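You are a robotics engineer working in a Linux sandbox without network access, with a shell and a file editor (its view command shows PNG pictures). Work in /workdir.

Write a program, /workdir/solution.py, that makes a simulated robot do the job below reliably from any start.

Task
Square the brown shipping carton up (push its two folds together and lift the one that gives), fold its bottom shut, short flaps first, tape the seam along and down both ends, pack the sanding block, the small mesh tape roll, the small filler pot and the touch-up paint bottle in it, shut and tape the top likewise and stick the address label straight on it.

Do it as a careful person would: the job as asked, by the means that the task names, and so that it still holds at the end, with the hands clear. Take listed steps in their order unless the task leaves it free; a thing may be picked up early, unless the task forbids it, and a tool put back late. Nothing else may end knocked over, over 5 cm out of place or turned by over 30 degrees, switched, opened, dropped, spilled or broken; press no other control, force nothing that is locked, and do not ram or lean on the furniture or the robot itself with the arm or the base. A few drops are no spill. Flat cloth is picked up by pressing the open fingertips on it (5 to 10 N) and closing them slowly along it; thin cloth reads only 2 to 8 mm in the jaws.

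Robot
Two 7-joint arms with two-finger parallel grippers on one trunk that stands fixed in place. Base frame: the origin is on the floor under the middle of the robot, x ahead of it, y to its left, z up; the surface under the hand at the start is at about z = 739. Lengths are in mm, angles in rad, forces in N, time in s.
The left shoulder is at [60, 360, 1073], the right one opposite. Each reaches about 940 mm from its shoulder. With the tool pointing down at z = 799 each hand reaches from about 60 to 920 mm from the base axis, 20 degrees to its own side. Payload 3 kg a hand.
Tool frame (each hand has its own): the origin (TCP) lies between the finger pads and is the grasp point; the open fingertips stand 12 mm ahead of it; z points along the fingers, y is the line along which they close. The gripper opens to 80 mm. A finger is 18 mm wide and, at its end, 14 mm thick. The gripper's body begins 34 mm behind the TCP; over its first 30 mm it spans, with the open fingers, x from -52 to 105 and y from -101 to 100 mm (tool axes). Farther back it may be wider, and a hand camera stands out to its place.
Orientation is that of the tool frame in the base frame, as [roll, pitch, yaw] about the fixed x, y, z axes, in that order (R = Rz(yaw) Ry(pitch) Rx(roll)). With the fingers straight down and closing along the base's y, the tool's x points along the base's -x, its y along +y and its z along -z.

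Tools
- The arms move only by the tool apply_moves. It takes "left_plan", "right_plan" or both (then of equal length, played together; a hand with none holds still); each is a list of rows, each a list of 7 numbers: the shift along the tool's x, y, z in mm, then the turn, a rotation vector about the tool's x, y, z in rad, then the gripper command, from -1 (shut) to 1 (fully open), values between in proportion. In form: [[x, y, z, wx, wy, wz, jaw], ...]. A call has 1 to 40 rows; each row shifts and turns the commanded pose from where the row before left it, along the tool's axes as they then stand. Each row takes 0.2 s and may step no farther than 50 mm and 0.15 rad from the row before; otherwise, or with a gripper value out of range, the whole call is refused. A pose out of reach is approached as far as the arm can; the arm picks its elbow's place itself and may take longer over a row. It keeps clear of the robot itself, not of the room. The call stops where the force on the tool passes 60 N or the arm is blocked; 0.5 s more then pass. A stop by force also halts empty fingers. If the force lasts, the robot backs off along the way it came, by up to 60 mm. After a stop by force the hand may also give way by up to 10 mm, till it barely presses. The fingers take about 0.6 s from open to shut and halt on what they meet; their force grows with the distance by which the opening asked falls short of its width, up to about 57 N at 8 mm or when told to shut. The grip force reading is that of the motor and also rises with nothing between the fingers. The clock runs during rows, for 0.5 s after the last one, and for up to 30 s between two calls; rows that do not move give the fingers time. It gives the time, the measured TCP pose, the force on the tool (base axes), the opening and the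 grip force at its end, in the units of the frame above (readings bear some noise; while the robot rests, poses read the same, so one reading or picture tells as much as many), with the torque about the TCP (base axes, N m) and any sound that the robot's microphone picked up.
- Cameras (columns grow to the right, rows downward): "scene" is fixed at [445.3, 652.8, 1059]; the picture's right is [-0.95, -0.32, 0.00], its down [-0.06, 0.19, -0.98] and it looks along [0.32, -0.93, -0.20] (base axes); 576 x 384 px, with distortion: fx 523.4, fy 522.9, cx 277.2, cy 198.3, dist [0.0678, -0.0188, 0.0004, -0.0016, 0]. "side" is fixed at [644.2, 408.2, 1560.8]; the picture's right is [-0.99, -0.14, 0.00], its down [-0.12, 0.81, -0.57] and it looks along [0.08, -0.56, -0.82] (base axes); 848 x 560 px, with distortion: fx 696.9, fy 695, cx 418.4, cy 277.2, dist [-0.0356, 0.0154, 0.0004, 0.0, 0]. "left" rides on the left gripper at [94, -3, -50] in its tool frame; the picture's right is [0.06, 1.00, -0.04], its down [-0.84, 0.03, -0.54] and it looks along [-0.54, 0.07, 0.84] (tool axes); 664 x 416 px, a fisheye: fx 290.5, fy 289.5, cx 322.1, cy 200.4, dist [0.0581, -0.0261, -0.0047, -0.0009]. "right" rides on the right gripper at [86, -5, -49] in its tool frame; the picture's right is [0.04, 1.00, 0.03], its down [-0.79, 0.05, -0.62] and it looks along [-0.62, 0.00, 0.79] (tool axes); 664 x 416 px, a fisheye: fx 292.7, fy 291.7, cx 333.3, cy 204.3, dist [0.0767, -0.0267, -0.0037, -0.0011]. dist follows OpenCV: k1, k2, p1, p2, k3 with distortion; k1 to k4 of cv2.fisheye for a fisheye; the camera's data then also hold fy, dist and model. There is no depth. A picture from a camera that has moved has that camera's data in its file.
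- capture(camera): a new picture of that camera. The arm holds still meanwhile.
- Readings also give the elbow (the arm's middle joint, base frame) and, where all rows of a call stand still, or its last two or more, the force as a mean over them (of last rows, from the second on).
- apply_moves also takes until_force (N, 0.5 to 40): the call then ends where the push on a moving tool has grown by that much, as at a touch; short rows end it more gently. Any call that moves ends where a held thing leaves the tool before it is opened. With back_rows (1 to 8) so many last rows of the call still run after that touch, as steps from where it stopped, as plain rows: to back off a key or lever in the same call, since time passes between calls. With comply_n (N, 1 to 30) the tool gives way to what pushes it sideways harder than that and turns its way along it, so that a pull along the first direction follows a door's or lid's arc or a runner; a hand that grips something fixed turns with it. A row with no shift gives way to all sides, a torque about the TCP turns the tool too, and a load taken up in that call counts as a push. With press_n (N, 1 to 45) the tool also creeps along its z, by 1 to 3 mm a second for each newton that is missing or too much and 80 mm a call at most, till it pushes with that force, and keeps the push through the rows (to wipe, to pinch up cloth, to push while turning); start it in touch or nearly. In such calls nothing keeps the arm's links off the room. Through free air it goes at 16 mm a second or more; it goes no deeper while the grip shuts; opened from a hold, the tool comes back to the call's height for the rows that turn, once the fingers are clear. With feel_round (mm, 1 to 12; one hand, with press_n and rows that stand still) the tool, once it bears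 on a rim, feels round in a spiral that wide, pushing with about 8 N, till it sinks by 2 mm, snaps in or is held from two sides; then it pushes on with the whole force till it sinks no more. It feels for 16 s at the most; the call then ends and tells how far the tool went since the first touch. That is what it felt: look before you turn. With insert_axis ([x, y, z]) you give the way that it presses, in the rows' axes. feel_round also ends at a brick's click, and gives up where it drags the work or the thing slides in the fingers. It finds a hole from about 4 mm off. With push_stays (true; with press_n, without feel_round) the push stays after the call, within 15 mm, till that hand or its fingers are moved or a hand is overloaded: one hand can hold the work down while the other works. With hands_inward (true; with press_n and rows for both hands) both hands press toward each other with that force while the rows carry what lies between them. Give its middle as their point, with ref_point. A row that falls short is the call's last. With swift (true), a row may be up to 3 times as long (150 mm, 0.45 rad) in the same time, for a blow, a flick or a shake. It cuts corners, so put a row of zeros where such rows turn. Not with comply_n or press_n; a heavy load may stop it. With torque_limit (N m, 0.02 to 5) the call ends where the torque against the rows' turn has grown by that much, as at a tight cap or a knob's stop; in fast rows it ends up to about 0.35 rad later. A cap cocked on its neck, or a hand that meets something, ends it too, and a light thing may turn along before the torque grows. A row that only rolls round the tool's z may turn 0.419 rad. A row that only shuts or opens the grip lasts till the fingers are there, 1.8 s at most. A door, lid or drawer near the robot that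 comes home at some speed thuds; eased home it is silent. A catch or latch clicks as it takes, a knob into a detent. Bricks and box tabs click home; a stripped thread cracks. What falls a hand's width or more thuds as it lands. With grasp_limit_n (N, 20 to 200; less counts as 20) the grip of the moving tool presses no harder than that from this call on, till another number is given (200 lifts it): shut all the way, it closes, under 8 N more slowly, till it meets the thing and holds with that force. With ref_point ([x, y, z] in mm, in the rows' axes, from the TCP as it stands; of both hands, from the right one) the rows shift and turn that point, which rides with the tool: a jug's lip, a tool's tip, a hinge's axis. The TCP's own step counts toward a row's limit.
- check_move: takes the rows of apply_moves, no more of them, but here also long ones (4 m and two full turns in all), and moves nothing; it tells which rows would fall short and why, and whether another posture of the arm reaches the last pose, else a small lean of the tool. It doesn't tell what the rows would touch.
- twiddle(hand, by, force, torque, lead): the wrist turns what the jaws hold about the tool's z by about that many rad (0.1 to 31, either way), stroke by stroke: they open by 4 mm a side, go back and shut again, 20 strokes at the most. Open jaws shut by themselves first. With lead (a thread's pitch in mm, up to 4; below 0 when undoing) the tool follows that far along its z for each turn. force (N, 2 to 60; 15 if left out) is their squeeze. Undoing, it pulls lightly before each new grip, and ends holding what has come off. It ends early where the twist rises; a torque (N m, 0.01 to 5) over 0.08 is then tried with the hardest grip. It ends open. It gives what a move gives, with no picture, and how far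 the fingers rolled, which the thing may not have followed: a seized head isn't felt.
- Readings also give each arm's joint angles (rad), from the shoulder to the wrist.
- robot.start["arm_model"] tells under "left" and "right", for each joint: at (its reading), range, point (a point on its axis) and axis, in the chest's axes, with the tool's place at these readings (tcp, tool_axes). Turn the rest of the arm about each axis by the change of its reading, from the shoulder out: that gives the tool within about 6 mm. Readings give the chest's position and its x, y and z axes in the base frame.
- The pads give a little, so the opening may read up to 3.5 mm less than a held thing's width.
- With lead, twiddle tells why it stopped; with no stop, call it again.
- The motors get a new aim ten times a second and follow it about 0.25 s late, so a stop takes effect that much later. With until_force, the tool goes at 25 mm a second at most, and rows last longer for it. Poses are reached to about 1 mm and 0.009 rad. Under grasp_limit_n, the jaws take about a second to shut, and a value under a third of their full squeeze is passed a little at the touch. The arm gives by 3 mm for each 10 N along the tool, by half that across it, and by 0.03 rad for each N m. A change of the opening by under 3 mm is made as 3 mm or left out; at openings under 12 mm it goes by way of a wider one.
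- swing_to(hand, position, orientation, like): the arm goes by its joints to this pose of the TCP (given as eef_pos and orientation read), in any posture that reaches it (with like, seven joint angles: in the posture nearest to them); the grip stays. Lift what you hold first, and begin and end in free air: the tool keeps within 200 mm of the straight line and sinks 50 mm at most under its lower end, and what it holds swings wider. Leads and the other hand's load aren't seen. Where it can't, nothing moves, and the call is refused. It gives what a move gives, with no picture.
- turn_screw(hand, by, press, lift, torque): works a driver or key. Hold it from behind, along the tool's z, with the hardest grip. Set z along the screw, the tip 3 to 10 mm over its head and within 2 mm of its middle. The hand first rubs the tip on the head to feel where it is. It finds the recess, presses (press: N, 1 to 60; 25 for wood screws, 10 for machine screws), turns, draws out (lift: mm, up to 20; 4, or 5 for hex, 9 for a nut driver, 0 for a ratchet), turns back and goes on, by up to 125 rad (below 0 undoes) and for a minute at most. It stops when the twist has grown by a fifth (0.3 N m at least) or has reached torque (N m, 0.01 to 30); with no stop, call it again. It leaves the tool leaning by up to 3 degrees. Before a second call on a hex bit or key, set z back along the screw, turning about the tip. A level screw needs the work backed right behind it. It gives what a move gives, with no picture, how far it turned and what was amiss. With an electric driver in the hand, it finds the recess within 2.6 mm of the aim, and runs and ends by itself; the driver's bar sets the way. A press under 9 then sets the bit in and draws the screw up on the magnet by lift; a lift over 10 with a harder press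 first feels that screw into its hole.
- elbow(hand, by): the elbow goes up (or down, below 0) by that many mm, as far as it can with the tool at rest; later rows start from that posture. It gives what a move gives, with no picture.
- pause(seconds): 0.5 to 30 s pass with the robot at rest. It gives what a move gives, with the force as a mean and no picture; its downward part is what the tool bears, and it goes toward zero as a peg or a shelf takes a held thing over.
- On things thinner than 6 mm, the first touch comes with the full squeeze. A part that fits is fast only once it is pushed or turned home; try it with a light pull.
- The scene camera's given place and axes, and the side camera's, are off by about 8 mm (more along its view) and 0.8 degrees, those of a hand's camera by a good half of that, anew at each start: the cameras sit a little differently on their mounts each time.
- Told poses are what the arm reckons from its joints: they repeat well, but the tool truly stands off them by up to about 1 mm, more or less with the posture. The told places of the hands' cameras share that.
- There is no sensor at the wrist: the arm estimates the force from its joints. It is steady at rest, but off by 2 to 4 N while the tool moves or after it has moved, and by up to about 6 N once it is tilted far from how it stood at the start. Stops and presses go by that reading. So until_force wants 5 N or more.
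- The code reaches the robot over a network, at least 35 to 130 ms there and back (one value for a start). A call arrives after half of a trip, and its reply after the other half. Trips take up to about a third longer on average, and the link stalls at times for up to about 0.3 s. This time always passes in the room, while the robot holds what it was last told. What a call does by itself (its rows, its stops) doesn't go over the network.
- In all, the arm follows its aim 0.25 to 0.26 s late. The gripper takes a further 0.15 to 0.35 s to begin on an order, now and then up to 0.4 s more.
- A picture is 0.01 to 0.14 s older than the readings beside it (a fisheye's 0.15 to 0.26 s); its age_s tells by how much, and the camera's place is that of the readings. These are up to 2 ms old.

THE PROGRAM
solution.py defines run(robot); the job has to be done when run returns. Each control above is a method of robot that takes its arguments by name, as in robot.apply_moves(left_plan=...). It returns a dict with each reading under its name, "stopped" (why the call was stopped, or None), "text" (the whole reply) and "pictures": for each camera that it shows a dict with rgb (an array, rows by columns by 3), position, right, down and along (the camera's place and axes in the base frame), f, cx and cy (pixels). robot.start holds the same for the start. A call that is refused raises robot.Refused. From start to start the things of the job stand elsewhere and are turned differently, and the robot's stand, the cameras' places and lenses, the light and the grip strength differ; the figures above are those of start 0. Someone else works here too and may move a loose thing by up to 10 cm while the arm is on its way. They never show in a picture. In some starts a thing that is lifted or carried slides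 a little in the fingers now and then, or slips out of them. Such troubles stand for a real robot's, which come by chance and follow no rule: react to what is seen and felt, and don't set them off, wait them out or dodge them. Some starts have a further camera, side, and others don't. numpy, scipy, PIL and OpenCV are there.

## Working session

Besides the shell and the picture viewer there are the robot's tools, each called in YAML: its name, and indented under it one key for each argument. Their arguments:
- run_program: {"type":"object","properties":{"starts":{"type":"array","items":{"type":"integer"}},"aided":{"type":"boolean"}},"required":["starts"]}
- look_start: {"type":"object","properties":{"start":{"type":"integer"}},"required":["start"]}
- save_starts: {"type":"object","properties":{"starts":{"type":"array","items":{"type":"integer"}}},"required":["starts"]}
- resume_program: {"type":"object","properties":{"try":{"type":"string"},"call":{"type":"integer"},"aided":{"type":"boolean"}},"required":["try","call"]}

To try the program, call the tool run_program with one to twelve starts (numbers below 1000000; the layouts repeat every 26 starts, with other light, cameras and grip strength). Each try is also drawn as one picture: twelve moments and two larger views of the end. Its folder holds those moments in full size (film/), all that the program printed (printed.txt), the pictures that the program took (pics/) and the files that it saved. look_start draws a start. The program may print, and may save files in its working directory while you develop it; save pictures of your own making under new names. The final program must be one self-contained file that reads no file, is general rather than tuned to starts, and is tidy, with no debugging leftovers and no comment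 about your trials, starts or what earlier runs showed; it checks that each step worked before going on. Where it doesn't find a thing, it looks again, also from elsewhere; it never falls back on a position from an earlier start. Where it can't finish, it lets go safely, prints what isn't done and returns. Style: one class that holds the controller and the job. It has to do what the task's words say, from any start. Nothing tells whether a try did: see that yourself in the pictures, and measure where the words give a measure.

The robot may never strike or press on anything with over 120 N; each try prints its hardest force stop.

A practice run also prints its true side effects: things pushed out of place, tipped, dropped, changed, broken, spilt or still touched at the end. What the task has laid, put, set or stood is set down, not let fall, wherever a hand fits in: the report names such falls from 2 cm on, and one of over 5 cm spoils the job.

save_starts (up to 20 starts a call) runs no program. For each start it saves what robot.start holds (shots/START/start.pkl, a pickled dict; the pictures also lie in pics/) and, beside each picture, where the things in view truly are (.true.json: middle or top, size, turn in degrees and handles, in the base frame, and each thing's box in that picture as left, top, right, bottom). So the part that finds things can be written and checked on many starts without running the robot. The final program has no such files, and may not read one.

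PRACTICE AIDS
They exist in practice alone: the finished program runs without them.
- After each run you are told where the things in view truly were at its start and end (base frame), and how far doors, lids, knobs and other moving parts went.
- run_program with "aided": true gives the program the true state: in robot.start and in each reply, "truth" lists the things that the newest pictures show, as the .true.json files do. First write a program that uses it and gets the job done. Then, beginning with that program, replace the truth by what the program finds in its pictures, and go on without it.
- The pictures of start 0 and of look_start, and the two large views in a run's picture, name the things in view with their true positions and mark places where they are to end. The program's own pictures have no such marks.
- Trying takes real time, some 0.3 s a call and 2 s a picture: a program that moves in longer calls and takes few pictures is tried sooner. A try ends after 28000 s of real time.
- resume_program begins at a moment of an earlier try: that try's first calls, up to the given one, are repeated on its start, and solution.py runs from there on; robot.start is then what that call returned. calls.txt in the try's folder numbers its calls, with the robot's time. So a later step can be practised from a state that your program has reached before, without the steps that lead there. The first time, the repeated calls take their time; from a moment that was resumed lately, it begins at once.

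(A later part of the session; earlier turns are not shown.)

```bash
cd /workdir && sed -n 1,420p solution.py
```

```text
"""Squares a flat carton up, shuts and tapes its bottom, packs it, shuts and tapes its top, and labels it.

Things are found by fitting their edges to the pictures of the two hand cameras. Most moves are laid out in the
carton's frame: u to the robot's right, v away from it along the seam, heights over the bench. Units are mm, degrees and N.
"""
import itertools
import re
from contextlib import suppress
from functools import partial
from types import SimpleNamespace as Thing

import cv2
import numpy as np
from scipy.ndimage import gaussian_filter, gaussian_filter1d
from scipy.optimize import least_squares
from scipy.signal import fftconvolve
from scipy.spatial.transform import Rotation

UP = np.array([0., 0., 1.])
HANDS = ('left', 'right')
FLAPS = ('left', 'far', 'right', 'near')
WORK_YAW = -10
# Heights of the upper flaps' hinges: while the carton stands on its open top flaps, and once it stands on its bottom.
UPSIDE_DOWN, UPRIGHT = 186, 103
# The label's height on its feeder, and the tray's rough half sides.
FEEDER, TRAY = 75, np.array([95, 147])
# The tape gun's roller in the frame of the hand that holds it.
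ROLLER = np.array([-175, -33.5, 0])
# Rough width, length and height of the goods.
SIZES = {'roll': (57, 57, 48), 'bottle': (48, 48, 62), 'pot': (56, 56, 52), 'block': (52, 90, 26)}
# Colours: log red over green, log blue over green, and their spreads.
TINTS = {'roll': (.07, -.6, .12, .22), 'bottle': (-.42, .5, .3, .25), 'pot': (1, -.02, .3, .22), 'block': (.51, -.19, .14, .16),
         'tape gun': (.85, -.1, .35, .22), 'label': (0, 0, .12, .15)}
# Where the cameras are moved on a first, second, ... attempt.
ELSEWHERE = np.array([(0, 0, 0), (-40, 50, 25), (20, -45, 10), (-70, -20, 50), (10, 70, 40)])


def check(condition, complaint):
    if not condition:
        raise RuntimeError(complaint)


# ---- geometry

def unit(v):
    v = np.asarray(v, float)
    return v / np.linalg.norm(v)


def sin(deg):
    return np.sin(np.radians(deg))


def cos(deg):
    return np.cos(np.radians(deg))


def rot(axis, deg):
    return Rotation.from_rotvec(unit(axis) * np.radians(deg)).as_matrix()


def pose(point, R, tip=(0, 0, 0)):
    """The pose with axes R that brings its own point `tip` to `point`."""
    T = np.eye(4)
    T[:3, :3] = R
    T[:3, 3] = point - R @ np.asarray(tip, float)
    return T


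def axes(z, x):
    z = unit(z)
    x = unit(np.asarray(x) - z * np.dot(x, z))
    return np.column_stack([x, np.cross(z, x), z])


def between(A, B, s):
    w = Rotation.from_matrix(A[:3, :3].T @ B[:3, :3]).as_rotvec()
    return pose(A[:3, 3] * (1 - s) + B[:3, 3] * s, A[:3, :3] @ Rotation.from_rotvec(w * s).as_matrix())


def shifted(T, by):
    return pose(T[:3, 3] + by, T[:3, :3])


def apart(A, B):
    return np.linalg.norm(A[:3, 3] - B[:3, 3]), Rotation.from_matrix(A[:3, :3].T @ B[:3, :3]).magnitude()


def outside(offsets, yaw, half):
    """How far these offsets from a rectangle's middle lie outside of it, seen from above; below zero within it."""
    d = abs(offsets @ rot(UP, yaw))[..., :2] - half
    return np.linalg.norm(np.maximum(d, 0), axis=-1) + np.minimum(d.max(axis=-1), 0)


# ---- pictures

def pixels(view, points):
    """Where these points show in a fisheye picture; far outside of it if they don't."""
    p = (np.asarray(points, float) - view.eye) @ view.R
    r = np.hypot(p[..., 0], p[..., 1]) + 1e-9
    t = np.arctan2(r, p[..., 2])
    spread = np.where(t < 1.03, t * np.polyval(view.lens, t * t), 9)
    return (p[..., :2] * (spread / r)[..., None] * view.f + view.c).astype(np.float32)


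def rays(view, places):
    """The directions, in the camera's axes, of these places in its picture."""
    a = (np.asarray(places, float) - view.c) / view.f
    spread = np.linalg.norm(a, axis=-1, keepdims=True) + 1e-9
    t = np.linspace(0, 1.2, 200)
    t = np.interp(spread, t * np.polyval(view.lens, t * t), t)
    return np.concatenate([a / spread * np.sin(t), np.cos(t)], -1)


def sample(image, places):
    return cv2.remap(image, places.astype(np.float32), None, cv2.INTER_LINEAR)


def outline(points):
    """A line through these points, as short strokes."""
    return np.stack([points[:-1], points[1:]], 1)


def box(middle, sides, eye, count=6):
    """The edges of a box with these three half sides; those hidden from the eye are NaN."""
    seen, edges = np.linalg.solve(np.transpose(sides), eye - middle), []
    for i, s, t in itertools.product(range(3), (-1, 1), (-1, 1)):
        centre = middle + s * sides[i - 1] + t * sides[i - 2] + (0 if max(s * seen[i - 1], t * seen[i - 2]) > 1 else np.nan)
        edges.append(outline(np.linspace(centre - sides[i], centre + sides[i], count + 1)))
    return np.concatenate(edges)


def ring(middle, a, b, first=0, last=360, count=20):
    angles = np.linspace(first, last, count + 1)[:, None]
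    return outline(middle + cos(angles) * a + sin(angles) * b)


def drum(middle, half, radius, eye):
    """The silhouette of a cylinder whose axis reaches `half` to either side of its middle."""
    half = half * np.sign((eye - middle) @ half)
    side = radius * unit(np.cross(half, eye - middle))
    front = np.cross(side, unit(half))
    limit = np.degrees(np.arccos(min(radius ** 2 / ((eye - middle) @ front), 1)))
    flanks = [outline(middle + cos(limit) * front + s * sin(limit) * side + np.linspace(-half, half, 6)) for s in (-1, 1)]
    return np.concatenate([ring(middle + half, front, side, limit, 360 - limit, 12), ring(middle - half, front, side, -limit, limit, 8), *flanks])


def likeness(tone, tint):
    """From 0 to 1, how near these colours are to a thing's: log red and blue over green, and their spreads."""
    return np.exp(-.5 * (((tone[..., 1:] / 2 - tint[:2]) / tint[2:]) ** 2).sum(-1))


def shows_paper(view, point):
    """Whether something white lies at this point."""
    patch = np.stack(np.meshgrid(range(-28, 29, 4), range(-28, 29, 4), [0]), -1)[:, :, 0]
    blue = sample(view.tone, pixels(view, point + patch)) @ [1, -1 / 6, 1 / 3]
    return np.percentile(blue, 80) > np.median(view.tone[view.clear > 0, 0]) + .25


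def edge_profiles(view, strokes, reach):
    """How clear an edge the view shows along each stroke, moved sideways by -reach to reach pixels."""
    way = strokes[:, 1] - strokes[:, 0]
    normal = way[:, ::-1] * [1, -1] / np.linalg.norm(way, axis=1, keepdims=True)
    places = np.linspace(strokes[:, 0], strokes[:, 1], 8, axis=1)[:, :, None] + np.arange(-reach, reach + 1)[:, None] * normal[:, None, None]
    tone, clear = (sample(image, places.reshape(len(way), -1, 2)).reshape(*places.shape[:3], -1) for image in (view.tone, view.clear))
    step = np.linalg.norm(np.gradient(tone.mean(1), axis=1), axis=2)
    around = gaussian_filter1d(step, 5, axis=1)
    return (step - around) / (around + .012) * clear.min((1, 3)), normal


def fit(views, model, guess, spread):
    """The numbers, within their spread of the guess, for which the model's edges show best; and how clearly they do."""
    best, spread, random = np.array(guess, float), np.array(spread, float), np.random.default_rng(0)
    for share in (1, .3, .1, .03):
        trials = random.uniform(-share, share, (int(3000 + 27000 * share), len(best))).astype(np.float32)
        trials[0] = 0
        scores, count = -(((best - guess) / spread + trials) ** 2).sum(1), 0
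        for view in views:
            strokes = np.array([pixels(view, model(best + d, view.eye)) for d in [0 * spread, *np.diag(spread / 100)]])
            usable = np.isfinite(strokes).all((0, 2, 3)) & (np.linalg.norm(strokes[0, :, 0] - strokes[0, :, 1], axis=1) > 2.5)
            usable &= sample(view.clear, np.nan_to_num(strokes[0])).all(1)
            if usable.any():
                strokes = strokes[:, usable]
                moves = 100 * (strokes[1:] - strokes[0]).mean(2)
                reach = int(min(share * np.linalg.norm(moves, axis=2).sum(0).max(), 250)) + 12
                profiles, normal = edge_profiles(view, strokes[0], reach)
                for profile, move in zip(gaussian_filter1d(profiles, reach / 40, axis=1), (moves * normal).sum(2).T):
                    scores += np.interp(trials @ move, np.arange(-reach, reach + 1), profile)
                count += usable.sum()
        best += trials[scores.argmax()] * spread
    return best, scores.max() / (count + 8)


def best_fit(views, model, guesses, spread, enough=np.inf):
    """The clearest fit from these guesses, or the first one that is clear enough."""
    best = None, -np.inf
    for guess in guesses:
        if best[1] < enough:
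            best = max(best, fit(views, model, guess, spread), key=lambda found: found[1])
    return best


def sweep(views, height, model, yaws, tint, patch=(0, 33), step=3):
    """Searches the whole bench, at this height, for the model's outline from above with a round patch of this tint in it."""
    xs, ys = np.arange(420, 1050, step), np.arange(-860, 640, step)
    plane = np.stack(np.meshgrid(xs, ys, [height]), -1)[:, :, 0]
    edges, alike, weights = 0, 0, .5
    for view in views:
        places = pixels(view, plane)
        tone = sample(view.tone, places)
        weight = cv2.erode(sample(view.clear, places), None) * np.minimum(350 / np.linalg.norm(plane - view.eye, axis=2), 1) ** 3
        down, along = np.gradient(tone, axis=(0, 1))
        slope = ((along + 1j * down) ** 2).sum(2)
        edges, weights = edges + weight * slope / (abs(slope) + .002), weights + weight
        alike = alike + weight * (likeness(tone, tint) if tint else 1)
    radius = step * np.hypot(*np.mgrid[-15:16, -15:16])
    patch = ((radius >= patch[0]) & (radius <= patch[1])).astype(float)
    alike, edges = cv2.filter2D(alike / weights, -1, patch / patch.sum()), gaussian_filter(edges / weights, .8)
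    best = -1, None
    for yaw in yaws:
        strokes = model((0, 0, yaw), np.array([1, 1, 1e6])) @ [1, 1j, 0] / step
        strokes = strokes[abs(strokes[:, 1] - strokes[:, 0]) > .5]
        way, dots = strokes[:, 1] - strokes[:, 0], np.linspace(*strokes.T, 30).round()
        rows, columns = int(abs(dots.imag).max()), int(abs(dots.real).max())
        stencil = np.zeros((2 * rows + 1, 2 * columns + 1), complex)
        np.add.at(stencil, (rows - dots.imag.astype(int), columns - dots.real.astype(int)), -way.conj() ** 2 / abs(way))
        score = fftconvolve(edges, stencil / abs(stencil).sum(), 'same').real * alike
        row, column = np.unravel_index(score.argmax(), score.shape)
        best = max(best, (score.max(), [xs[column], ys[row], yaw]))
    return best[::-1]


class Packer:
    def __init__(self, robot):
        self.robot = robot
        self.now = robot.start
        self.heard = []
        self.jaw = {h: 80. for h in HANDS}
        self.aim = {h: self.at(h) for h in HANDS}
        self.unsure = {h: False for h in HANDS}
        self.arms = robot.start['arm_model']
        self.shoulder = {h: np.add(robot.start['chest position'], self.arms[h]['point'][0]) for h in HANDS}
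        self.mount = {h: np.zeros(6) for h in HANDS}
        self.elsewhere = ELSEWHERE[0]
        self.table = 739.
        self.rim = UPSIDE_DOWN
        self.packed = {}
        self.roller = None

    def steps(self):
        return [('squaring the carton up', self.erect),
                ('standing it on its top', self.stand),
                ('folding its bottom', self.fold),
                ('taping its bottom', partial(self.insist, self.seal)),
                ('turning it over', self.turn_over),
                ('packing the goods', self.pack),
                ('folding its top', self.fold),
                ('taping its top', partial(self.insist, self.seal)),
                ('sticking the label on', partial(self.insist, self.label))]

    def work(self):
        steps = self.steps()
        for done, (_, step) in enumerate(steps):
            try:
                step()
            except Exception as trouble:
                print(f'Stopped: {trouble}. Not done:', ', '.join(name for name, _ in steps[done:]))
                return self.let_go()
        print('The carton is packed, taped and labelled.')

    def insist(self, step, *args):
        """Does a step that begins by looking; if it fails, lets go and starts it over, looking from elsewhere."""
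        for attempt, self.elsewhere in enumerate(ELSEWHERE, 1):
            try:
                return step(*args)
            except RuntimeError as trouble:
                if attempt == len(ELSEWHERE):
                    raise
                print(f'Trying again: {trouble}.')
                self.let_go()

    def let_go(self):
        """Gets both hands up and clear of the work, and lays the tape gun back if it is held."""
        if self.gap('right') < 12:
            self.roller = None
        for hand in HANDS[::-1]:
            try:
                T = self.aim[hand]
                if hand == 'right' and self.roller is not None:
                    T = shifted(T, max(self.table + self.rim + 40 - T[2] @ [*self.roller, 1], 0) * UP)
                    self.go(right=[T, shifted(T, 120 * self.u)], speed=100)
                    self.return_gun()
                else:
                    self.go(jaw={hand: min(self.gap(hand) + 15, 80)}, wait=3)
                    T = shifted(T, max(self.table + 300 - T[2, 3], 0) * UP)
                    outward = max(100 - T[1, 3], 0) if hand == 'left' else min(-340 - T[1, 3], 0)
                    self.go(**{hand: [T, shifted(T, [0, outward, 0])]}, speed=100)
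            except (RuntimeError, self.robot.Refused) as trouble:
                print(f'While letting go: {trouble}.')

    # ---- moving

    def call(self, name, **args):
        reply = getattr(self.robot, name)(**args)
        if 'left_eef_pos' in reply:
            self.now = reply
        self.heard += re.findall(r'\b(?:rip|snap)\b', reply['text'])
        return reply

    def at(self, hand):
        return pose(np.array(self.now[hand + '_eef_pos']), Rotation.from_euler('xyz', self.now[hand + '_orientation']).as_matrix())

    def force(self, hand):
        return np.array(self.now[hand + '_contact_force'])

    def gap(self, hand):
        return self.now[hand + '_finger_gap']

    def give(self, hand):
        """How far the hand is pushed off its aim."""
        return (self.at(hand) - self.aim[hand])[:3, 3]

    def stretch(self, T, hand='left'):
        """The distance from shoulder to wrist that this pose takes of the arm, which has 719 mm."""
        x, y, z = (T[:3, 3] - self.shoulder[hand]) @ T[:3, :3]
        return np.hypot(np.hypot(x, y) - 88, z - 210)

    def go(self, left=None, right=None, jaw=None, speed=240., turn=.74, wait=0, **options):
        """Moves the hands through their poses in step, with the jaws' openings in mm; tells if a touch that was asked for ended it."""
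        ways = {h: p if isinstance(p, list) else [p] for h, p in zip(HANDS, (left, right)) if p is not None}
        for h in jaw or {}:
            self.jaw[h] = jaw[h]
            ways.setdefault(h, [self.aim[h]])
        track = [{h: self.aim[h] for h in ways}]
        for i in range(max(map(len, ways.values()))):
            legs = {h: (track[-1][h], way[min(i, len(way) - 1)]) for h, way in ways.items()}
            far, angle = np.max([apart(*leg) for leg in legs.values()], axis=0)
            n = max(1, int(np.ceil(max(far / speed, angle / turn) * 5 - 1e-6)))
            track += [{h: between(*leg, (k + 1) / n) for h, leg in legs.items()} for k in range(n)]
        goal, track = track[-1], track[1:] + track[-1:] * wait
        for _ in range(5):
            while track:
                track = self.follow(track, options)
                if self.now['stopped']:
                    check('until_force' in options, self.now['stopped'])
                    return True
            far, angle = np.max([apart(self.aim[h], T) for h, T in goal.items()], axis=0)
            if far > 8 or angle > .06:
                track = [goal]
        check(far < 40, 'a pose is out of reach')
        return False

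    def follow(self, track, options):
        """Goes along the track as far as one call can, up to the first row that falls short; gives the rest of the track."""
        ways, plans = {h: [self.aim[h]] for h in track[0]}, {h + '_plan': [] for h in track[0]}
        for poses, (h, way) in itertools.product(track[:40], ways.items()):
            far, angle = apart(way[-1], poses[h])
            way.append(between(way[-1], poses[h], 1 / max(1, far / 49, angle / .149)))
            step = np.linalg.inv(way[-2]) @ way[-1]
            plans[h + '_plan'].append(np.r_[step[:3, 3], Rotation.from_matrix(step[:3, :3]).as_rotvec(), self.jaw[h] / 40 - 1].tolist())
        count = min([len(way) - 1, *map(int, re.findall(r'fall short: row (\d+)', self.call('check_move', **plans)['text']))])
        reply = self.call('apply_moves', **{name: rows[:count] for name, rows in plans.items()}, **options)
        for h, way in ways.items():
            load = np.linalg.norm(self.force(h))
            cut_short = bool(reply['stopped']) or h + ' hand out of reach' in reply['text'] or apart(self.at(h), way[count])[0] > 5 + load
            self.aim[h] = self.at(h) if cut_short or self.unsure[h] and load < 4 else way[count]
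            self.unsure[h] = cut_short or self.unsure[h] and (load >= 4 or apart(way[0], way[count])[0] < 15)
        return track[count:]

    def unwind(self, hand):
        """Brings an arm that has wound itself up back into its plain posture, if it can."""
        angles, T = self.now[hand + '_joint angles'], self.aim[hand]
        if abs(angles[2]) > .45 or abs(angles[4]) > 1:
            x, y, _ = T[:3, 3] - self.shoulder[hand]
            like = [float(np.arctan2(y, x) * np.sign(self.arms[hand]['axis'][0][2])), .2, 0, 2, 0, 1, 0]
            with suppress(self.robot.Refused):
                self.call('swing_to', hand=hand, position=T[:3, 3].tolist(), orientation=Rotation.from_matrix(T[:3, :3]).as_euler('xyz').tolist(), like=like)

    def both(self, way, **options):
        """Moves both hands; way(side) gives the left one's poses for -1, the right one's for 1."""
        return self.go(way(-1), way(1), **options)

    def touch(self, hand, T):
        """Feels its way down to about this pose, backs off, and tells how far above the pose it met something."""
        check(self.go(**{hand: shifted(T, -12 * UP)}, speed=12, until_force=6), f'the {hand} hand felt no bench')
        level = self.at(hand)[2, 3] - T[2, 3]
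        self.go(**{hand: shifted(T, (level + 20) * UP)})
        return level

    def bear(self, hand, push):
        """Lowers a hand that rests on the carton till it presses with about this force."""
        for _ in range(4):
            missing = push - self.force(hand)[2]
            if missing > 3:
                self.go(**{hand: shifted(self.aim[hand], -missing / 3.5 * UP)}, speed=20)
        check(self.force(hand)[2] > push / 2, f"the {hand} hand doesn't feel the carton")

    # ---- seeing

    def set_camera(self, view):
        picture, error = view.picture, self.mount[view.hand]
        R = np.column_stack([picture[k] for k in ('right', 'down', 'along')])
        view.eye, view.R = picture['position'] + R @ error[:3], R @ Rotation.from_rotvec(error[3:] / 600).as_matrix()

    def view(self, hand, picture):
        """A picture made ready for measuring; `clear` is where neither the fingers nor the lens's rim are in the way."""
        view = Thing(hand=hand, picture=picture, f=np.array([picture['f'], picture['fy']]), c=np.array([picture['cx'], picture['cy']]), lens=[*picture['dist'][::-1], 1])
        self.set_camera(view)
        red, green, blue = cv2.split(np.log(cv2.GaussianBlur(picture['rgb'].astype(np.float32), None, .7) + 8))
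        view.tone = cv2.merge([(red + green + blue) / 3, 2 * (red - green), 2 * (blue - green)])
        clear = (rays(view, np.stack(np.indices(red.shape)[::-1], -1))[..., 2] > .55).astype(np.uint8)
        for s in (-1, 1):
            finger = np.array([(x, s * (self.gap(hand) / 2 + y), z, 1) for x in (-11, 11) for y, z in ((0, 13), (15, 13), (24, -12), (27, -22), (0, -22), (0, -30))])
            corners = pixels(view, finger @ self.at(hand)[:3].T).astype(np.int32)
            cv2.fillConvexPoly(clear, cv2.convexHull(corners[abs(corners).max(1) < 900]), 0)
        view.clear = cv2.erode(clear, np.ones((7, 7)), borderValue=0)
        return view

    def calibrate(self, views):
        """Finds how the cameras truly sit on the hands, from marks that show in several views."""
```

```bash
cd /workdir && sed -n 420,760p solution.py
```

```text
        """Finds how the cameras truly sit on the hands, from marks that show in several views."""
        marks, pairs = [], []
        for view in views:
            found, looks = cv2.SIFT_create(1500, contrastThreshold=.01).detectAndCompute(cv2.cvtColor(view.picture['rgb'], cv2.COLOR_RGB2GRAY), None)
            ways = rays(view, np.array([mark.pt for mark in found]) - .25)
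            marks.append((ways[ways[:, 2] > .52], looks[ways[:, 2] > .52]))
        for i, j in itertools.combinations(range(len(views)), 2):
            same = np.array([(a.queryIdx, a.trainIdx) for a, b in cv2.BFMatcher().knnMatch(marks[i][1], marks[j][1], 2) if a.distance < .75 * b.distance], int).reshape(-1, 2)
            a, b = marks[i][0][same[:, 0]], marks[j][0][same[:, 1]]
            moved = np.linalg.norm(a - b, axis=1) > .03
            pairs.append((i, j, a[moved], b[moved]))

        def misses(errors):
            self.mount = dict(zip(HANDS, errors.reshape(2, 6)))
            out = []
            for view in views:
                self.set_camera(view)
            for i, j, a, b in pairs:
                a, b, base = a @ views[i].R.T, b @ views[j].R.T, views[j].eye - views[i].eye
                m, n = np.cross(base, a), np.cross(base, b)
                out.append(300 * (m * b).sum(1) / np.sqrt((m * m + n * n).sum(1) + 1e3))
            return np.concatenate(out)
        errors = np.zeros(12)
        for gate in (15, 5, 2, 1.2):
            near = abs(misses(errors)) < gate
            errors = least_squares(lambda e: np.r_[misses(e)[near], e / 10], errors, loss='cauchy', f_scale=gate / 4).x
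        misses(errors)

    def look(self, *hands):
        """Takes pictures with these hands, which stand in free air; so their aims are set to where they truly are."""
        self.call('pause', seconds=.5)
        self.aim.update({hand: self.at(hand) for hand in hands})
        return [self.view(hand, self.call('capture', camera=hand)['pictures'][hand]) for hand in hands]

    def lookout(self, x, y, up, turn=0, pitch=0):
        return pose(self.elsewhere + [x, y, self.table + up], rot(UP, turn) @ rot([0, 1, 0], pitch) @ axes(-UP, [-1, 0, 0]))

    def bench_edges(self, numbers, eye):
        x, y, yaw = numbers
        return outline(np.linspace([0, -450, 0], [0, 450, 0], 25) @ rot(UP, -yaw) + [x, y, self.table])

    def tray_edges(self, numbers, eye):
        x, y, yaw, *larger = (*numbers, 0, 0)[:5]
        return box(np.array([x, y, self.table + 6]), (rot(UP, yaw) * [*(TRAY + larger), 6]).T, eye)

    def label_edges(self, height, numbers, eye):
        x, y, yaw = numbers
        return box(np.array([x, y, self.table + height]), (rot(UP, yaw) * [57, 38, .05]).T, eye)

    def ground(self, x, y):
        """This spot on the bench, or in the tray."""
        in_tray = outside(np.array([x, y, 0]) - [*self.tray[:2], 0], self.tray[2], TRAY + self.tray[3:]) < 0
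        return np.array([x, y, self.table + 6 * in_tray])

    def good_edges(self, name, lying, numbers, eye):
        x, y, yaw, *larger = (*numbers, 0, 0, 0)[:6]
        half = np.add(SIZES[name][::-1 if lying else 1], larger) / 2
        middle, sides = self.ground(x, y) + half[2] * UP, (rot(UP, yaw) * half).T
        if name == 'block':
            return box(middle, sides, eye, 4)
        return drum(middle, sides[0], half[2], eye) if lying else drum(middle, sides[2], half[0], eye)

    def blank_edges(self, numbers, eye):
        """The flat carton's outline and the two slots in its upper layer."""
        x, y, yaw, rise = (*numbers, 0)[:4]
        top = [(-34, 136, 12), (202, 136, 13), (202, -136, 13), (-34, -136, 12)], [(-36, 132, 12), (-202, 132, 7), (-202, -132, 7), (-36, -132, 12)]
        lines = [leg for part in top for leg in zip(part, part[1:])] + [((u, 52 * s, 12), (u, 132 * s, 12)) for u in (-36.5, -32) for s in (-1, 1)]
        return np.concatenate([outline(np.linspace(a, b, 9)) for a, b in lines]) @ rot(UP, 90 - yaw) + [x, y, self.table + rise]

    def carton_edges(self, bent, numbers, eye):
        """The standing carton's walls, and those of its upper flaps that aren't named as bent."""
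        x, y, yaw, skew = numbers
        ways = np.array([rot(UP, yaw + 90 - 90 * i + skew * (1 - i % 2))[:, 0] for i in range(4)])
        edges = []
        for i, flap in enumerate(FLAPS):
            out, half, low = (123.5, 85, 5) if i % 2 else (88.5, 120, 0)
            foot = np.array([x, y, self.table + low]) + out * ways[i] + np.outer([-half, half], ways[i - 1])
            top = foot + (self.rim - 1.6 * low + (0 if flap in bent else 85 - low)) * UP
            facing = (eye - foot[0]) @ ways[i] > 0
            for line in (top, foot, *zip(foot, top)):
                edges.append(outline(np.linspace(*line, 8)) + (0 if facing or line is top else np.nan))
        return np.concatenate(edges)

    def gun_edges(self, numbers, eye):
        """Handle, roll, hub and roller of the lying tape gun; the numbers are the roll's place and the nose's direction."""
        middle, (x, y, z) = np.array([*numbers[:2], self.table + 29]), rot(UP, numbers[2]).T
        return np.concatenate([box(middle - 126 * x - 26 * y, [62 * x, 10 * y, 14 * z], eye), drum(middle, 25 * z, 54.5, eye),
                               ring(middle + 25 * z, 37.5 * x, 37.5 * y), drum(middle + 109 * x - 62 * y, 26 * z, 12.5, eye)])

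    def handle_edges(self, numbers, eye):
        """The long edges of the held gun's handle; the numbers are the tool's y and z of its axis at x = 30 and at x = 110."""
        tool = self.at('right')
        axis = np.linspace([30, *numbers[:2]], [110, *numbers[2:]], 14)
        return np.concatenate([outline(axis + [0, side, -14.5]) for side in (-10, 10)]) @ tool[:3, :3].T + tool[:3, 3]

    def find(self, name, views, model, height, yaws, spread):
        """Searches the bench for a thing whose top is at about this height, and gives its model's numbers."""
        guess, score = sweep(views, self.table + height, model, yaws, TINTS.get(name))
        numbers, clarity = fit(views, model, np.pad(guess, (0, len(spread) - 3)), spread)
        check(score > .04 and clarity > .42, f'the {name} was not found')
        return numbers

    def confirm(self, name, views, model, numbers, spread, least):
        """Measures a thing anew from close by, where it was seen before."""
        numbers, clarity = fit(views, model, numbers, spread)
        check(clarity > least, f'the {name} is not where it was')
        return numbers

    def find_good(self, name, views):
        """Finds a good, standing or on its side; a lying one is measured as a box, its width along its axis."""
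        found, least = None, .42
        for lying in (False, True):
            size, circular, model = SIZES[name][::-1 if lying else 1], name != 'block' and not lying, partial(self.good_edges, name, lying)
            guess, score = sweep(views, self.table + 6 + size[2] / (1 + lying), model, [0] if circular else range(0, 180, 6),
                                 TINTS[name], (20, 27) if name == 'roll' and circular else (0, 20))
            if lying:
                guess, _ = best_fit(views, model, [[*guess[:2], yaw] for yaw in range(0, 180, 20)], [24, 24, 14])
            numbers, clarity = fit(views, model, [*guess, 0, 0, 0], [10, 10, 8, 8, 10, 8])
            if score > .04 and clarity > least:
                width, length, height = size + numbers[3:] + [1.5, 1.5, 2 * (name == 'block')]
                found, least = Thing(model=model, numbers=numbers, place=self.ground(*numbers[:2]) + height * UP, yaw=numbers[2],
                                     width=width, length=width if circular else length, height=height), 1.2 * clarity
        check(found, f'the {name} was not found')
        return found

    def find_gun(self, views):
        return self.find('tape gun', views, self.gun_edges, 50, range(-180, 180, 4), [10, 10, 5])

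    def survey(self):
        views = []
        for left, right in (((520, 250, 280), (520, -450, 280)), ((640, 60, 240, -60), (660, -500, 220, -50)),
                            ((680, 180, 200, 50), (640, -360, 240, 60)), ((600, 60, 270, 0, 22), (640, -330, 270, 0, 22))):
            self.go(self.lookout(*left), self.lookout(*right), jaw={'left': 80, 'right': 80})
            views += self.look(*HANDS)
        self.calibrate(views)
        *centre, yaw, rise = self.find('flat carton', views, self.blank_edges, 11, range(-70, 71, 2), [14, 14, 3, 16])
        self.table += rise
        self.place(centre, yaw)
        x, y, yaw = self.find("bench's edge", views, self.bench_edges, 0, np.arange(-20, 20.1, .5), [8, 1, 1])
        self.edge, self.inward = np.array([x, y, 0]), rot(UP, yaw)[:, 0]
        self.tray = self.find('tray', views[::2], self.tray_edges, 10, range(0, 180, 3), [14, 14, 3, 14, 16])
        self.goods = {name: self.find_good(name, views[::2]) for name in SIZES}
        self.gun = self.gun_home = self.find_gun(views[1::2])

    def locate(self, bent, *hands):
        """Measures where the standing carton is, with these flaps bent; a free left hand looks again from elsewhere if need be."""
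        model, views, lookout = partial(self.carton_edges, bent), [], self.aim['left']
        guesses = [[*self.spot(right, away, 0)[:2], self.yaw + turn, -3 if self.rim == UPSIDE_DOWN else 2]
                   for turn, right, away in itertools.product((0, -20, 20), (0, -55, 55), (0, -55, 55))]
        for shift in ELSEWHERE[:3 if 'left' in hands else 1]:
            if shift.any():
                self.go(left=shifted(lookout, shift))
            views += self.look(*hands)
            numbers, clarity = fit(views, model, best_fit(views, model, guesses, [36, 36, 12, 1.5], .65)[0], [8, 8, 3, 1])
            if clarity > .38:
                self.place(numbers, numbers[2])
                return views
        check(False, "the carton doesn't show as it should stand")

    # ---- the carton's frame

    def place(self, centre, yaw):
        self.centre, self.yaw = np.array([centre[0], centre[1], self.table]), yaw
        self.v = np.array([cos(yaw), sin(yaw), 0])
        self.u = np.cross(self.v, UP)

    def spot(self, right, away, up):
        return self.centre + right * self.u + away * self.v + up * UP

    def across(self, lean=0, pitch=0):
        """Fingers down, closing across the carton; lean moves the wrist right, pitch toward the robot."""
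        return rot(self.v, lean) @ rot(self.u, pitch) @ axes(-UP, -self.v)

    def along(self, side, lean=0, pitch=0):
        """Fingers down, closing along the carton, the camera and the lean toward that side."""
        return rot(self.v, side * lean) @ rot(self.u, pitch) @ axes(-UP, side * self.u)

    def aside(self, side):
        """Where a hand waits, with the carton in view."""
        return pose(max(self.site, self.centre, key=lambda p: -side * p[1]) + [-120, -side * 240 + 30, self.rim + 170], axes(-UP, [-1, 0, 0]))

    def ready(self):
        self.both(self.aside, jaw={'left': 80, 'right': 80})
        for hand in HANDS:
            self.unwind(hand)

    # ---- squaring up

    def erect(self):
        self.insist(self.take_folds)
        self.square()
        self.brace()
        self.steer()

    def choose_site(self):
        """A place that both arms reach well, within the flat carton's own outline or well clear of the goods."""
        turn = abs(self.yaw - WORK_YAW)
        room = 190 - 89 * cos(turn) - 124 * sin(turn)
        spots = np.array([self.spot(a, b, 0) for a in np.arange(-200, room, 4) for b in range(-150, 1, 5)])
        stretch = np.linalg.norm((spots - self.shoulder['left'])[:, :2], axis=1)
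        gaps = {name: outside(g.place - spots, WORK_YAW, [130, 89]) for name, g in self.goods.items()}
        crowded = np.maximum(np.minimum((self.centre - spots) @ self.u - room, 125 - np.min(list(gaps.values()), axis=0)), 110 - gaps['block'])
        cost = (5 * np.maximum(88 - (spots - self.edge) @ self.inward, 0) + 5 * np.maximum(crowded, 0) + np.maximum(2 * (stretch - 758), .5 * (758 - stretch))
                + .5 * abs(645 - spots[:, 0]) + 3 * np.maximum(606 - spots[:, 0], 0) + .1 * np.linalg.norm(spots - self.centre, axis=1))
        self.site = spots[cost.argmin()]

    def plan_room(self):
        """Chooses where along the left fold to take hold, and how far to slide the flat carton for both hands to get at it."""
        right, away, hook = np.meshgrid(np.arange(-40, 61, 5), np.arange(-100, 21, 5), np.arange(-40, 41, 5))

        def crowding(discs, us, vs, margin):
            total = 0
            for place, r in discs:
                a, b = (place - self.centre) @ self.u - right, (place - self.centre) @ self.v - away
                total = total + np.maximum(margin + r - np.hypot(a - np.clip(a, *us), b - np.clip(b, *vs)), 0)
            return total
        middle = self.spot(right[..., None], away[..., None], 0)
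        finger = middle - 221 * self.u + (hook[..., None] + 8) * self.v
        wrist = finger + 21 * self.u - 80 * self.v
        tall = [(g.place, g.width / 2) for name, g in self.goods.items() if name != 'block']
        gun = [(x, -26, 12) for x in range(-177, -60, 20)] + [(0, 0, 54), (63, -40, 25), (107, -60, 13), (95, -35, 8)]
        gun = [([*self.gun[:2], 0] + rot(UP, self.gun[2]) @ [x, y, 0], r) for x, y, r in gun]
        cost = (crowding(tall, (-280, -200), (hook - 45, hook + 15), 8) + crowding(gun, (0, 205), (-136, 136), 8)
                + crowding(gun, (200, 232), (hook / 3 - 42, hook / 3 + 42), 8)
                + np.maximum(20 - outside(finger - [*self.tray[:2], 0], self.tray[2], TRAY + self.tray[3:]), 0)
                + np.maximum(np.linalg.norm((wrist - self.shoulder['left'])[..., :2], axis=-1) - 765, 0)
                + 2 * np.maximum(85 - (middle - self.edge) @ self.inward, 0) + .5 * np.maximum(-.4 * away - right, 0)
                + .05 * np.hypot(right, away) + .3 * np.maximum(away, 0) + 3 * (np.hypot(right, away) > 0) + .02 * abs(hook + 15))
        right, away, self.hook = (float(a.flat[cost.argmin()]) for a in (right, away, hook))
        return right, away

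    def slide(self, right, away, height):
        """Drags the carton over the bench, the right fingertips pressed down to this height on it."""
        def finger(aside, up):
            return pose(self.spot(aside, 0, height + up), self.across(), (0, 0, 12))
        self.go(left=pose(self.spot(min(right, 0) - 300, -130, 280), self.across()))
        self.go(right=[finger(0, 100), finger(0, 20)], jaw={'right': 80})
        self.go(right=finger(0, 0), speed=50)
        self.bear('right', 14)
        self.go(right=[shifted(self.aim['right'], right * self.u + away * self.v + up * UP) for up in (0, 25)], speed=50)
        self.go(right=finger(100, 190))
        self.place(self.spot(right, away, 0), self.yaw)

    def lifter(self, right, up, lean):
        """The left hand with the inner edge of its left fingertip there."""
        return pose(self.spot(right, self.hook, up), self.across(-lean, 20), (8, 40, 12))

    def stop(self, right, up, lean):
        """The right hand with the left edges of both fingertips there."""
        return pose(self.spot(right, self.hook / 3, up), self.along(1, lean), (-9, 0, 12))

    def take_folds(self):
        """Finds everything, and feels for the bench beside the flat carton's two folds."""
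        self.survey()
        self.choose_site()
        for _ in range(2):
            right, away = self.plan_room()
            if right or away:
                self.slide(right, away, 8)
                self.survey()
        self.go([self.lifter(-205, up, 7) for up in (120, 80)], [self.stop(217, up, -18) for up in (120, 80)], jaw={'right': 50})
        self.confirm('flat carton', self.look(*HANDS), self.blank_edges, [*self.centre[:2], self.yaw], [6, 6, 1.5], .42)
        check(not self.go(self.lifter(-212, 9, 7), self.stop(215, 7, -18), until_force=9), 'something is in the way beside the folds')
        levels = self.touch('left', self.lifter(-212, 2, 7)), self.touch('right', self.stop(215, 0, -18))
        check(np.ptp(levels) < 5, 'a finger came down on something other than the bench')
        self.table = self.site[2] = self.table + np.mean(levels)
        self.place(self.centre, self.yaw)

    def square(self):
        """Pushes the folds together and lifts the left one, till the carton lies as a square tube under the left hand."""
        def arc(t, press=0):
            foot = np.interp(t, [15, 25, 40, 65], [205, 150, 85, 10])
            squeeze = np.interp(t, [13, 25, 45], [8, 4, 3])
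            lean = np.interp(t, [15, 35, 45, 68, 82, 90], [-18, -6, 3, 22, 24, 37])
            climb = max(0, 117 * sin(lean) - 55 * cos(lean) - 3)
            heel = max(0, 43 * cos(lean) - 52 * sin(lean) - (43 * sin(lean) + 52 * cos(lean)) * cos(t) / sin(t))
            return (self.lifter(foot - 170 - (240 - squeeze) * cos(t), 4 + (240 - squeeze) * sin(t) - press, np.interp(t, [13, 40, 55, 73], [7, 20, 20, 5])),
                    self.stop(foot + 4 * sin(t) - (squeeze + climb) * cos(t) + heel + 2 * (lean < -10), 4.5 + 18 * max(0, sin(lean)) + climb, lean))
        self.go(self.lifter(-212, 2.5, 7), self.stop(215, 2.5, -18), speed=60)
        for squeeze, lift in ((4, 0), (5, 10), (7, 55), (10, 55), (12, 55)):
            self.go(self.lifter(squeeze - 205, 2.5 + lift, 7), self.stop(208 - squeeze, 2.5, -18), speed=40)
        self.go(*map(list, zip(*[arc(t) for t in range(15, 71, 5)], arc(74), arc(74, 4))), speed=80)
        self.go(*map(list, zip(*[arc(t, 4) for t in (78, 82, 86, 90)])), speed=80)
        self.bear('left', 18)
        self.place(self.spot(-73, 0, 0), self.yaw)

    def brace(self):
        """Creases the upper short flap of the bottom into the tube, where it keeps the tube from falling flat again."""
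        def presser(right, up):
            return pose(self.spot(right, 0, up), self.along(1, 40), (9, 0, 12))

        def folder(t, off=0):
            return pose(self.spot(0, -46 - 50 * cos(t) - (2 + off) * sin(t), 246 - 50 * sin(t) + (2 + off) * cos(t)), self.along(-1, 0, 40), (0, -40, 12))
        self.go(right=[shifted(self.aim['right'], 15 * self.u), presser(125, 275), presser(61, 275)], jaw={'right': 70})
        self.go(right=[presser(61, 247), presser(62, 239)], speed=60)
        self.bear('right', 19)
        ways_out = 6 * UP, 27 * UP - 15 * self.u, 52 * UP - 60 * self.v - 40 * self.u
        self.go(left=[shifted(self.aim['left'], by) for by in ways_out] + [shifted(folder(0, 40), -60 * self.u), folder(0, 20)])
        self.go(left=[folder(t) for t in range(0, 101, 10)], speed=80)
        self.go(left=[folder(t, 10) for t in range(100, 19, -20)] + [folder(0, 40), self.aside(-1)])
        self.go(right=[presser(37, 245), presser(37, 280), presser(170, 280)], speed=150)

    def steer(self):
        """Pinches the lying tube's right flap and slides the tube to the site."""
        def pinch(up):
            return pose(self.spot(65, -108, 234 + up), self.across(-5))
        self.go(right=[pinch(70), pinch(0)], jaw={'right': 80})
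        self.go(jaw={'right': 0}, wait=3)
        check(self.gap('right') > 1, "the carton didn't stay open")
        self.place(self.site + 18 * self.u, WORK_YAW)
        self.go(right=pinch(0), speed=80, turn=.4)
        self.go(jaw={'right': 60}, wait=2)
        self.go(right=pinch(70))
        self.place(self.site, WORK_YAW)

    # ---- turning

    def tip(self, depth, height, grip, roll, slant, site):
        """Takes the carton between both hands, gives it a quarter turn with its near side going up, and sets it down at the site."""
        def clamp(side, out, turned, lift=0):
            middle = self.spot(0, 0, (height * cos(turned) + depth * sin(turned)) / 2 + lift)
            R = rot(self.u, -turned - roll) @ axes(self.v * sin(slant) - side * self.u * cos(slant), -self.v)
            return pose(middle + rot(self.u, -turned) @ (side * (89 + out) * self.u + grip[0] * self.v + grip[1] * UP), R, (9, 0, 12))
        self.both(lambda s: [clamp(s, 70, 90 - roll, 120), clamp(s, 60, 0, 45), clamp(s, 40, 0)], jaw={'left': 0, 'right': 80})
        self.both(lambda s: clamp(s, -8, 0), speed=60)
        check((self.force('right') - self.force('left')) @ self.u > 8, "the hands don't feel the carton between them")
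        self.both(lambda s: clamp(s, -8, 0, 25))
        self.place(site, WORK_YAW)
        self.both(lambda s: [clamp(s, -8, t, 25) for t in range(0, 91, 15)])
        self.both(lambda s: [clamp(s, -8, 90, -2), clamp(s, 25, 90)], speed=60)
        self.both(lambda s: [clamp(s, 60, 90, 30), clamp(s, 70, 90 - roll, 170)])

    def stand(self):
        """Stands the tube on its top flaps, far enough out for the right arm to get the tape gun behind it."""
        self.tip(271, 248, (-9, 57), 0, 13, self.site + max(645 - self.site[0], 0) * self.v)

    def turn_over(self):
        self.ready()
        self.locate(FLAPS, *HANDS)
        self.tip(248, 188, (-52, 58), 60, 4, self.site)
        self.tip(188, 248, (-22, 51), 0, 14, self.site)
```

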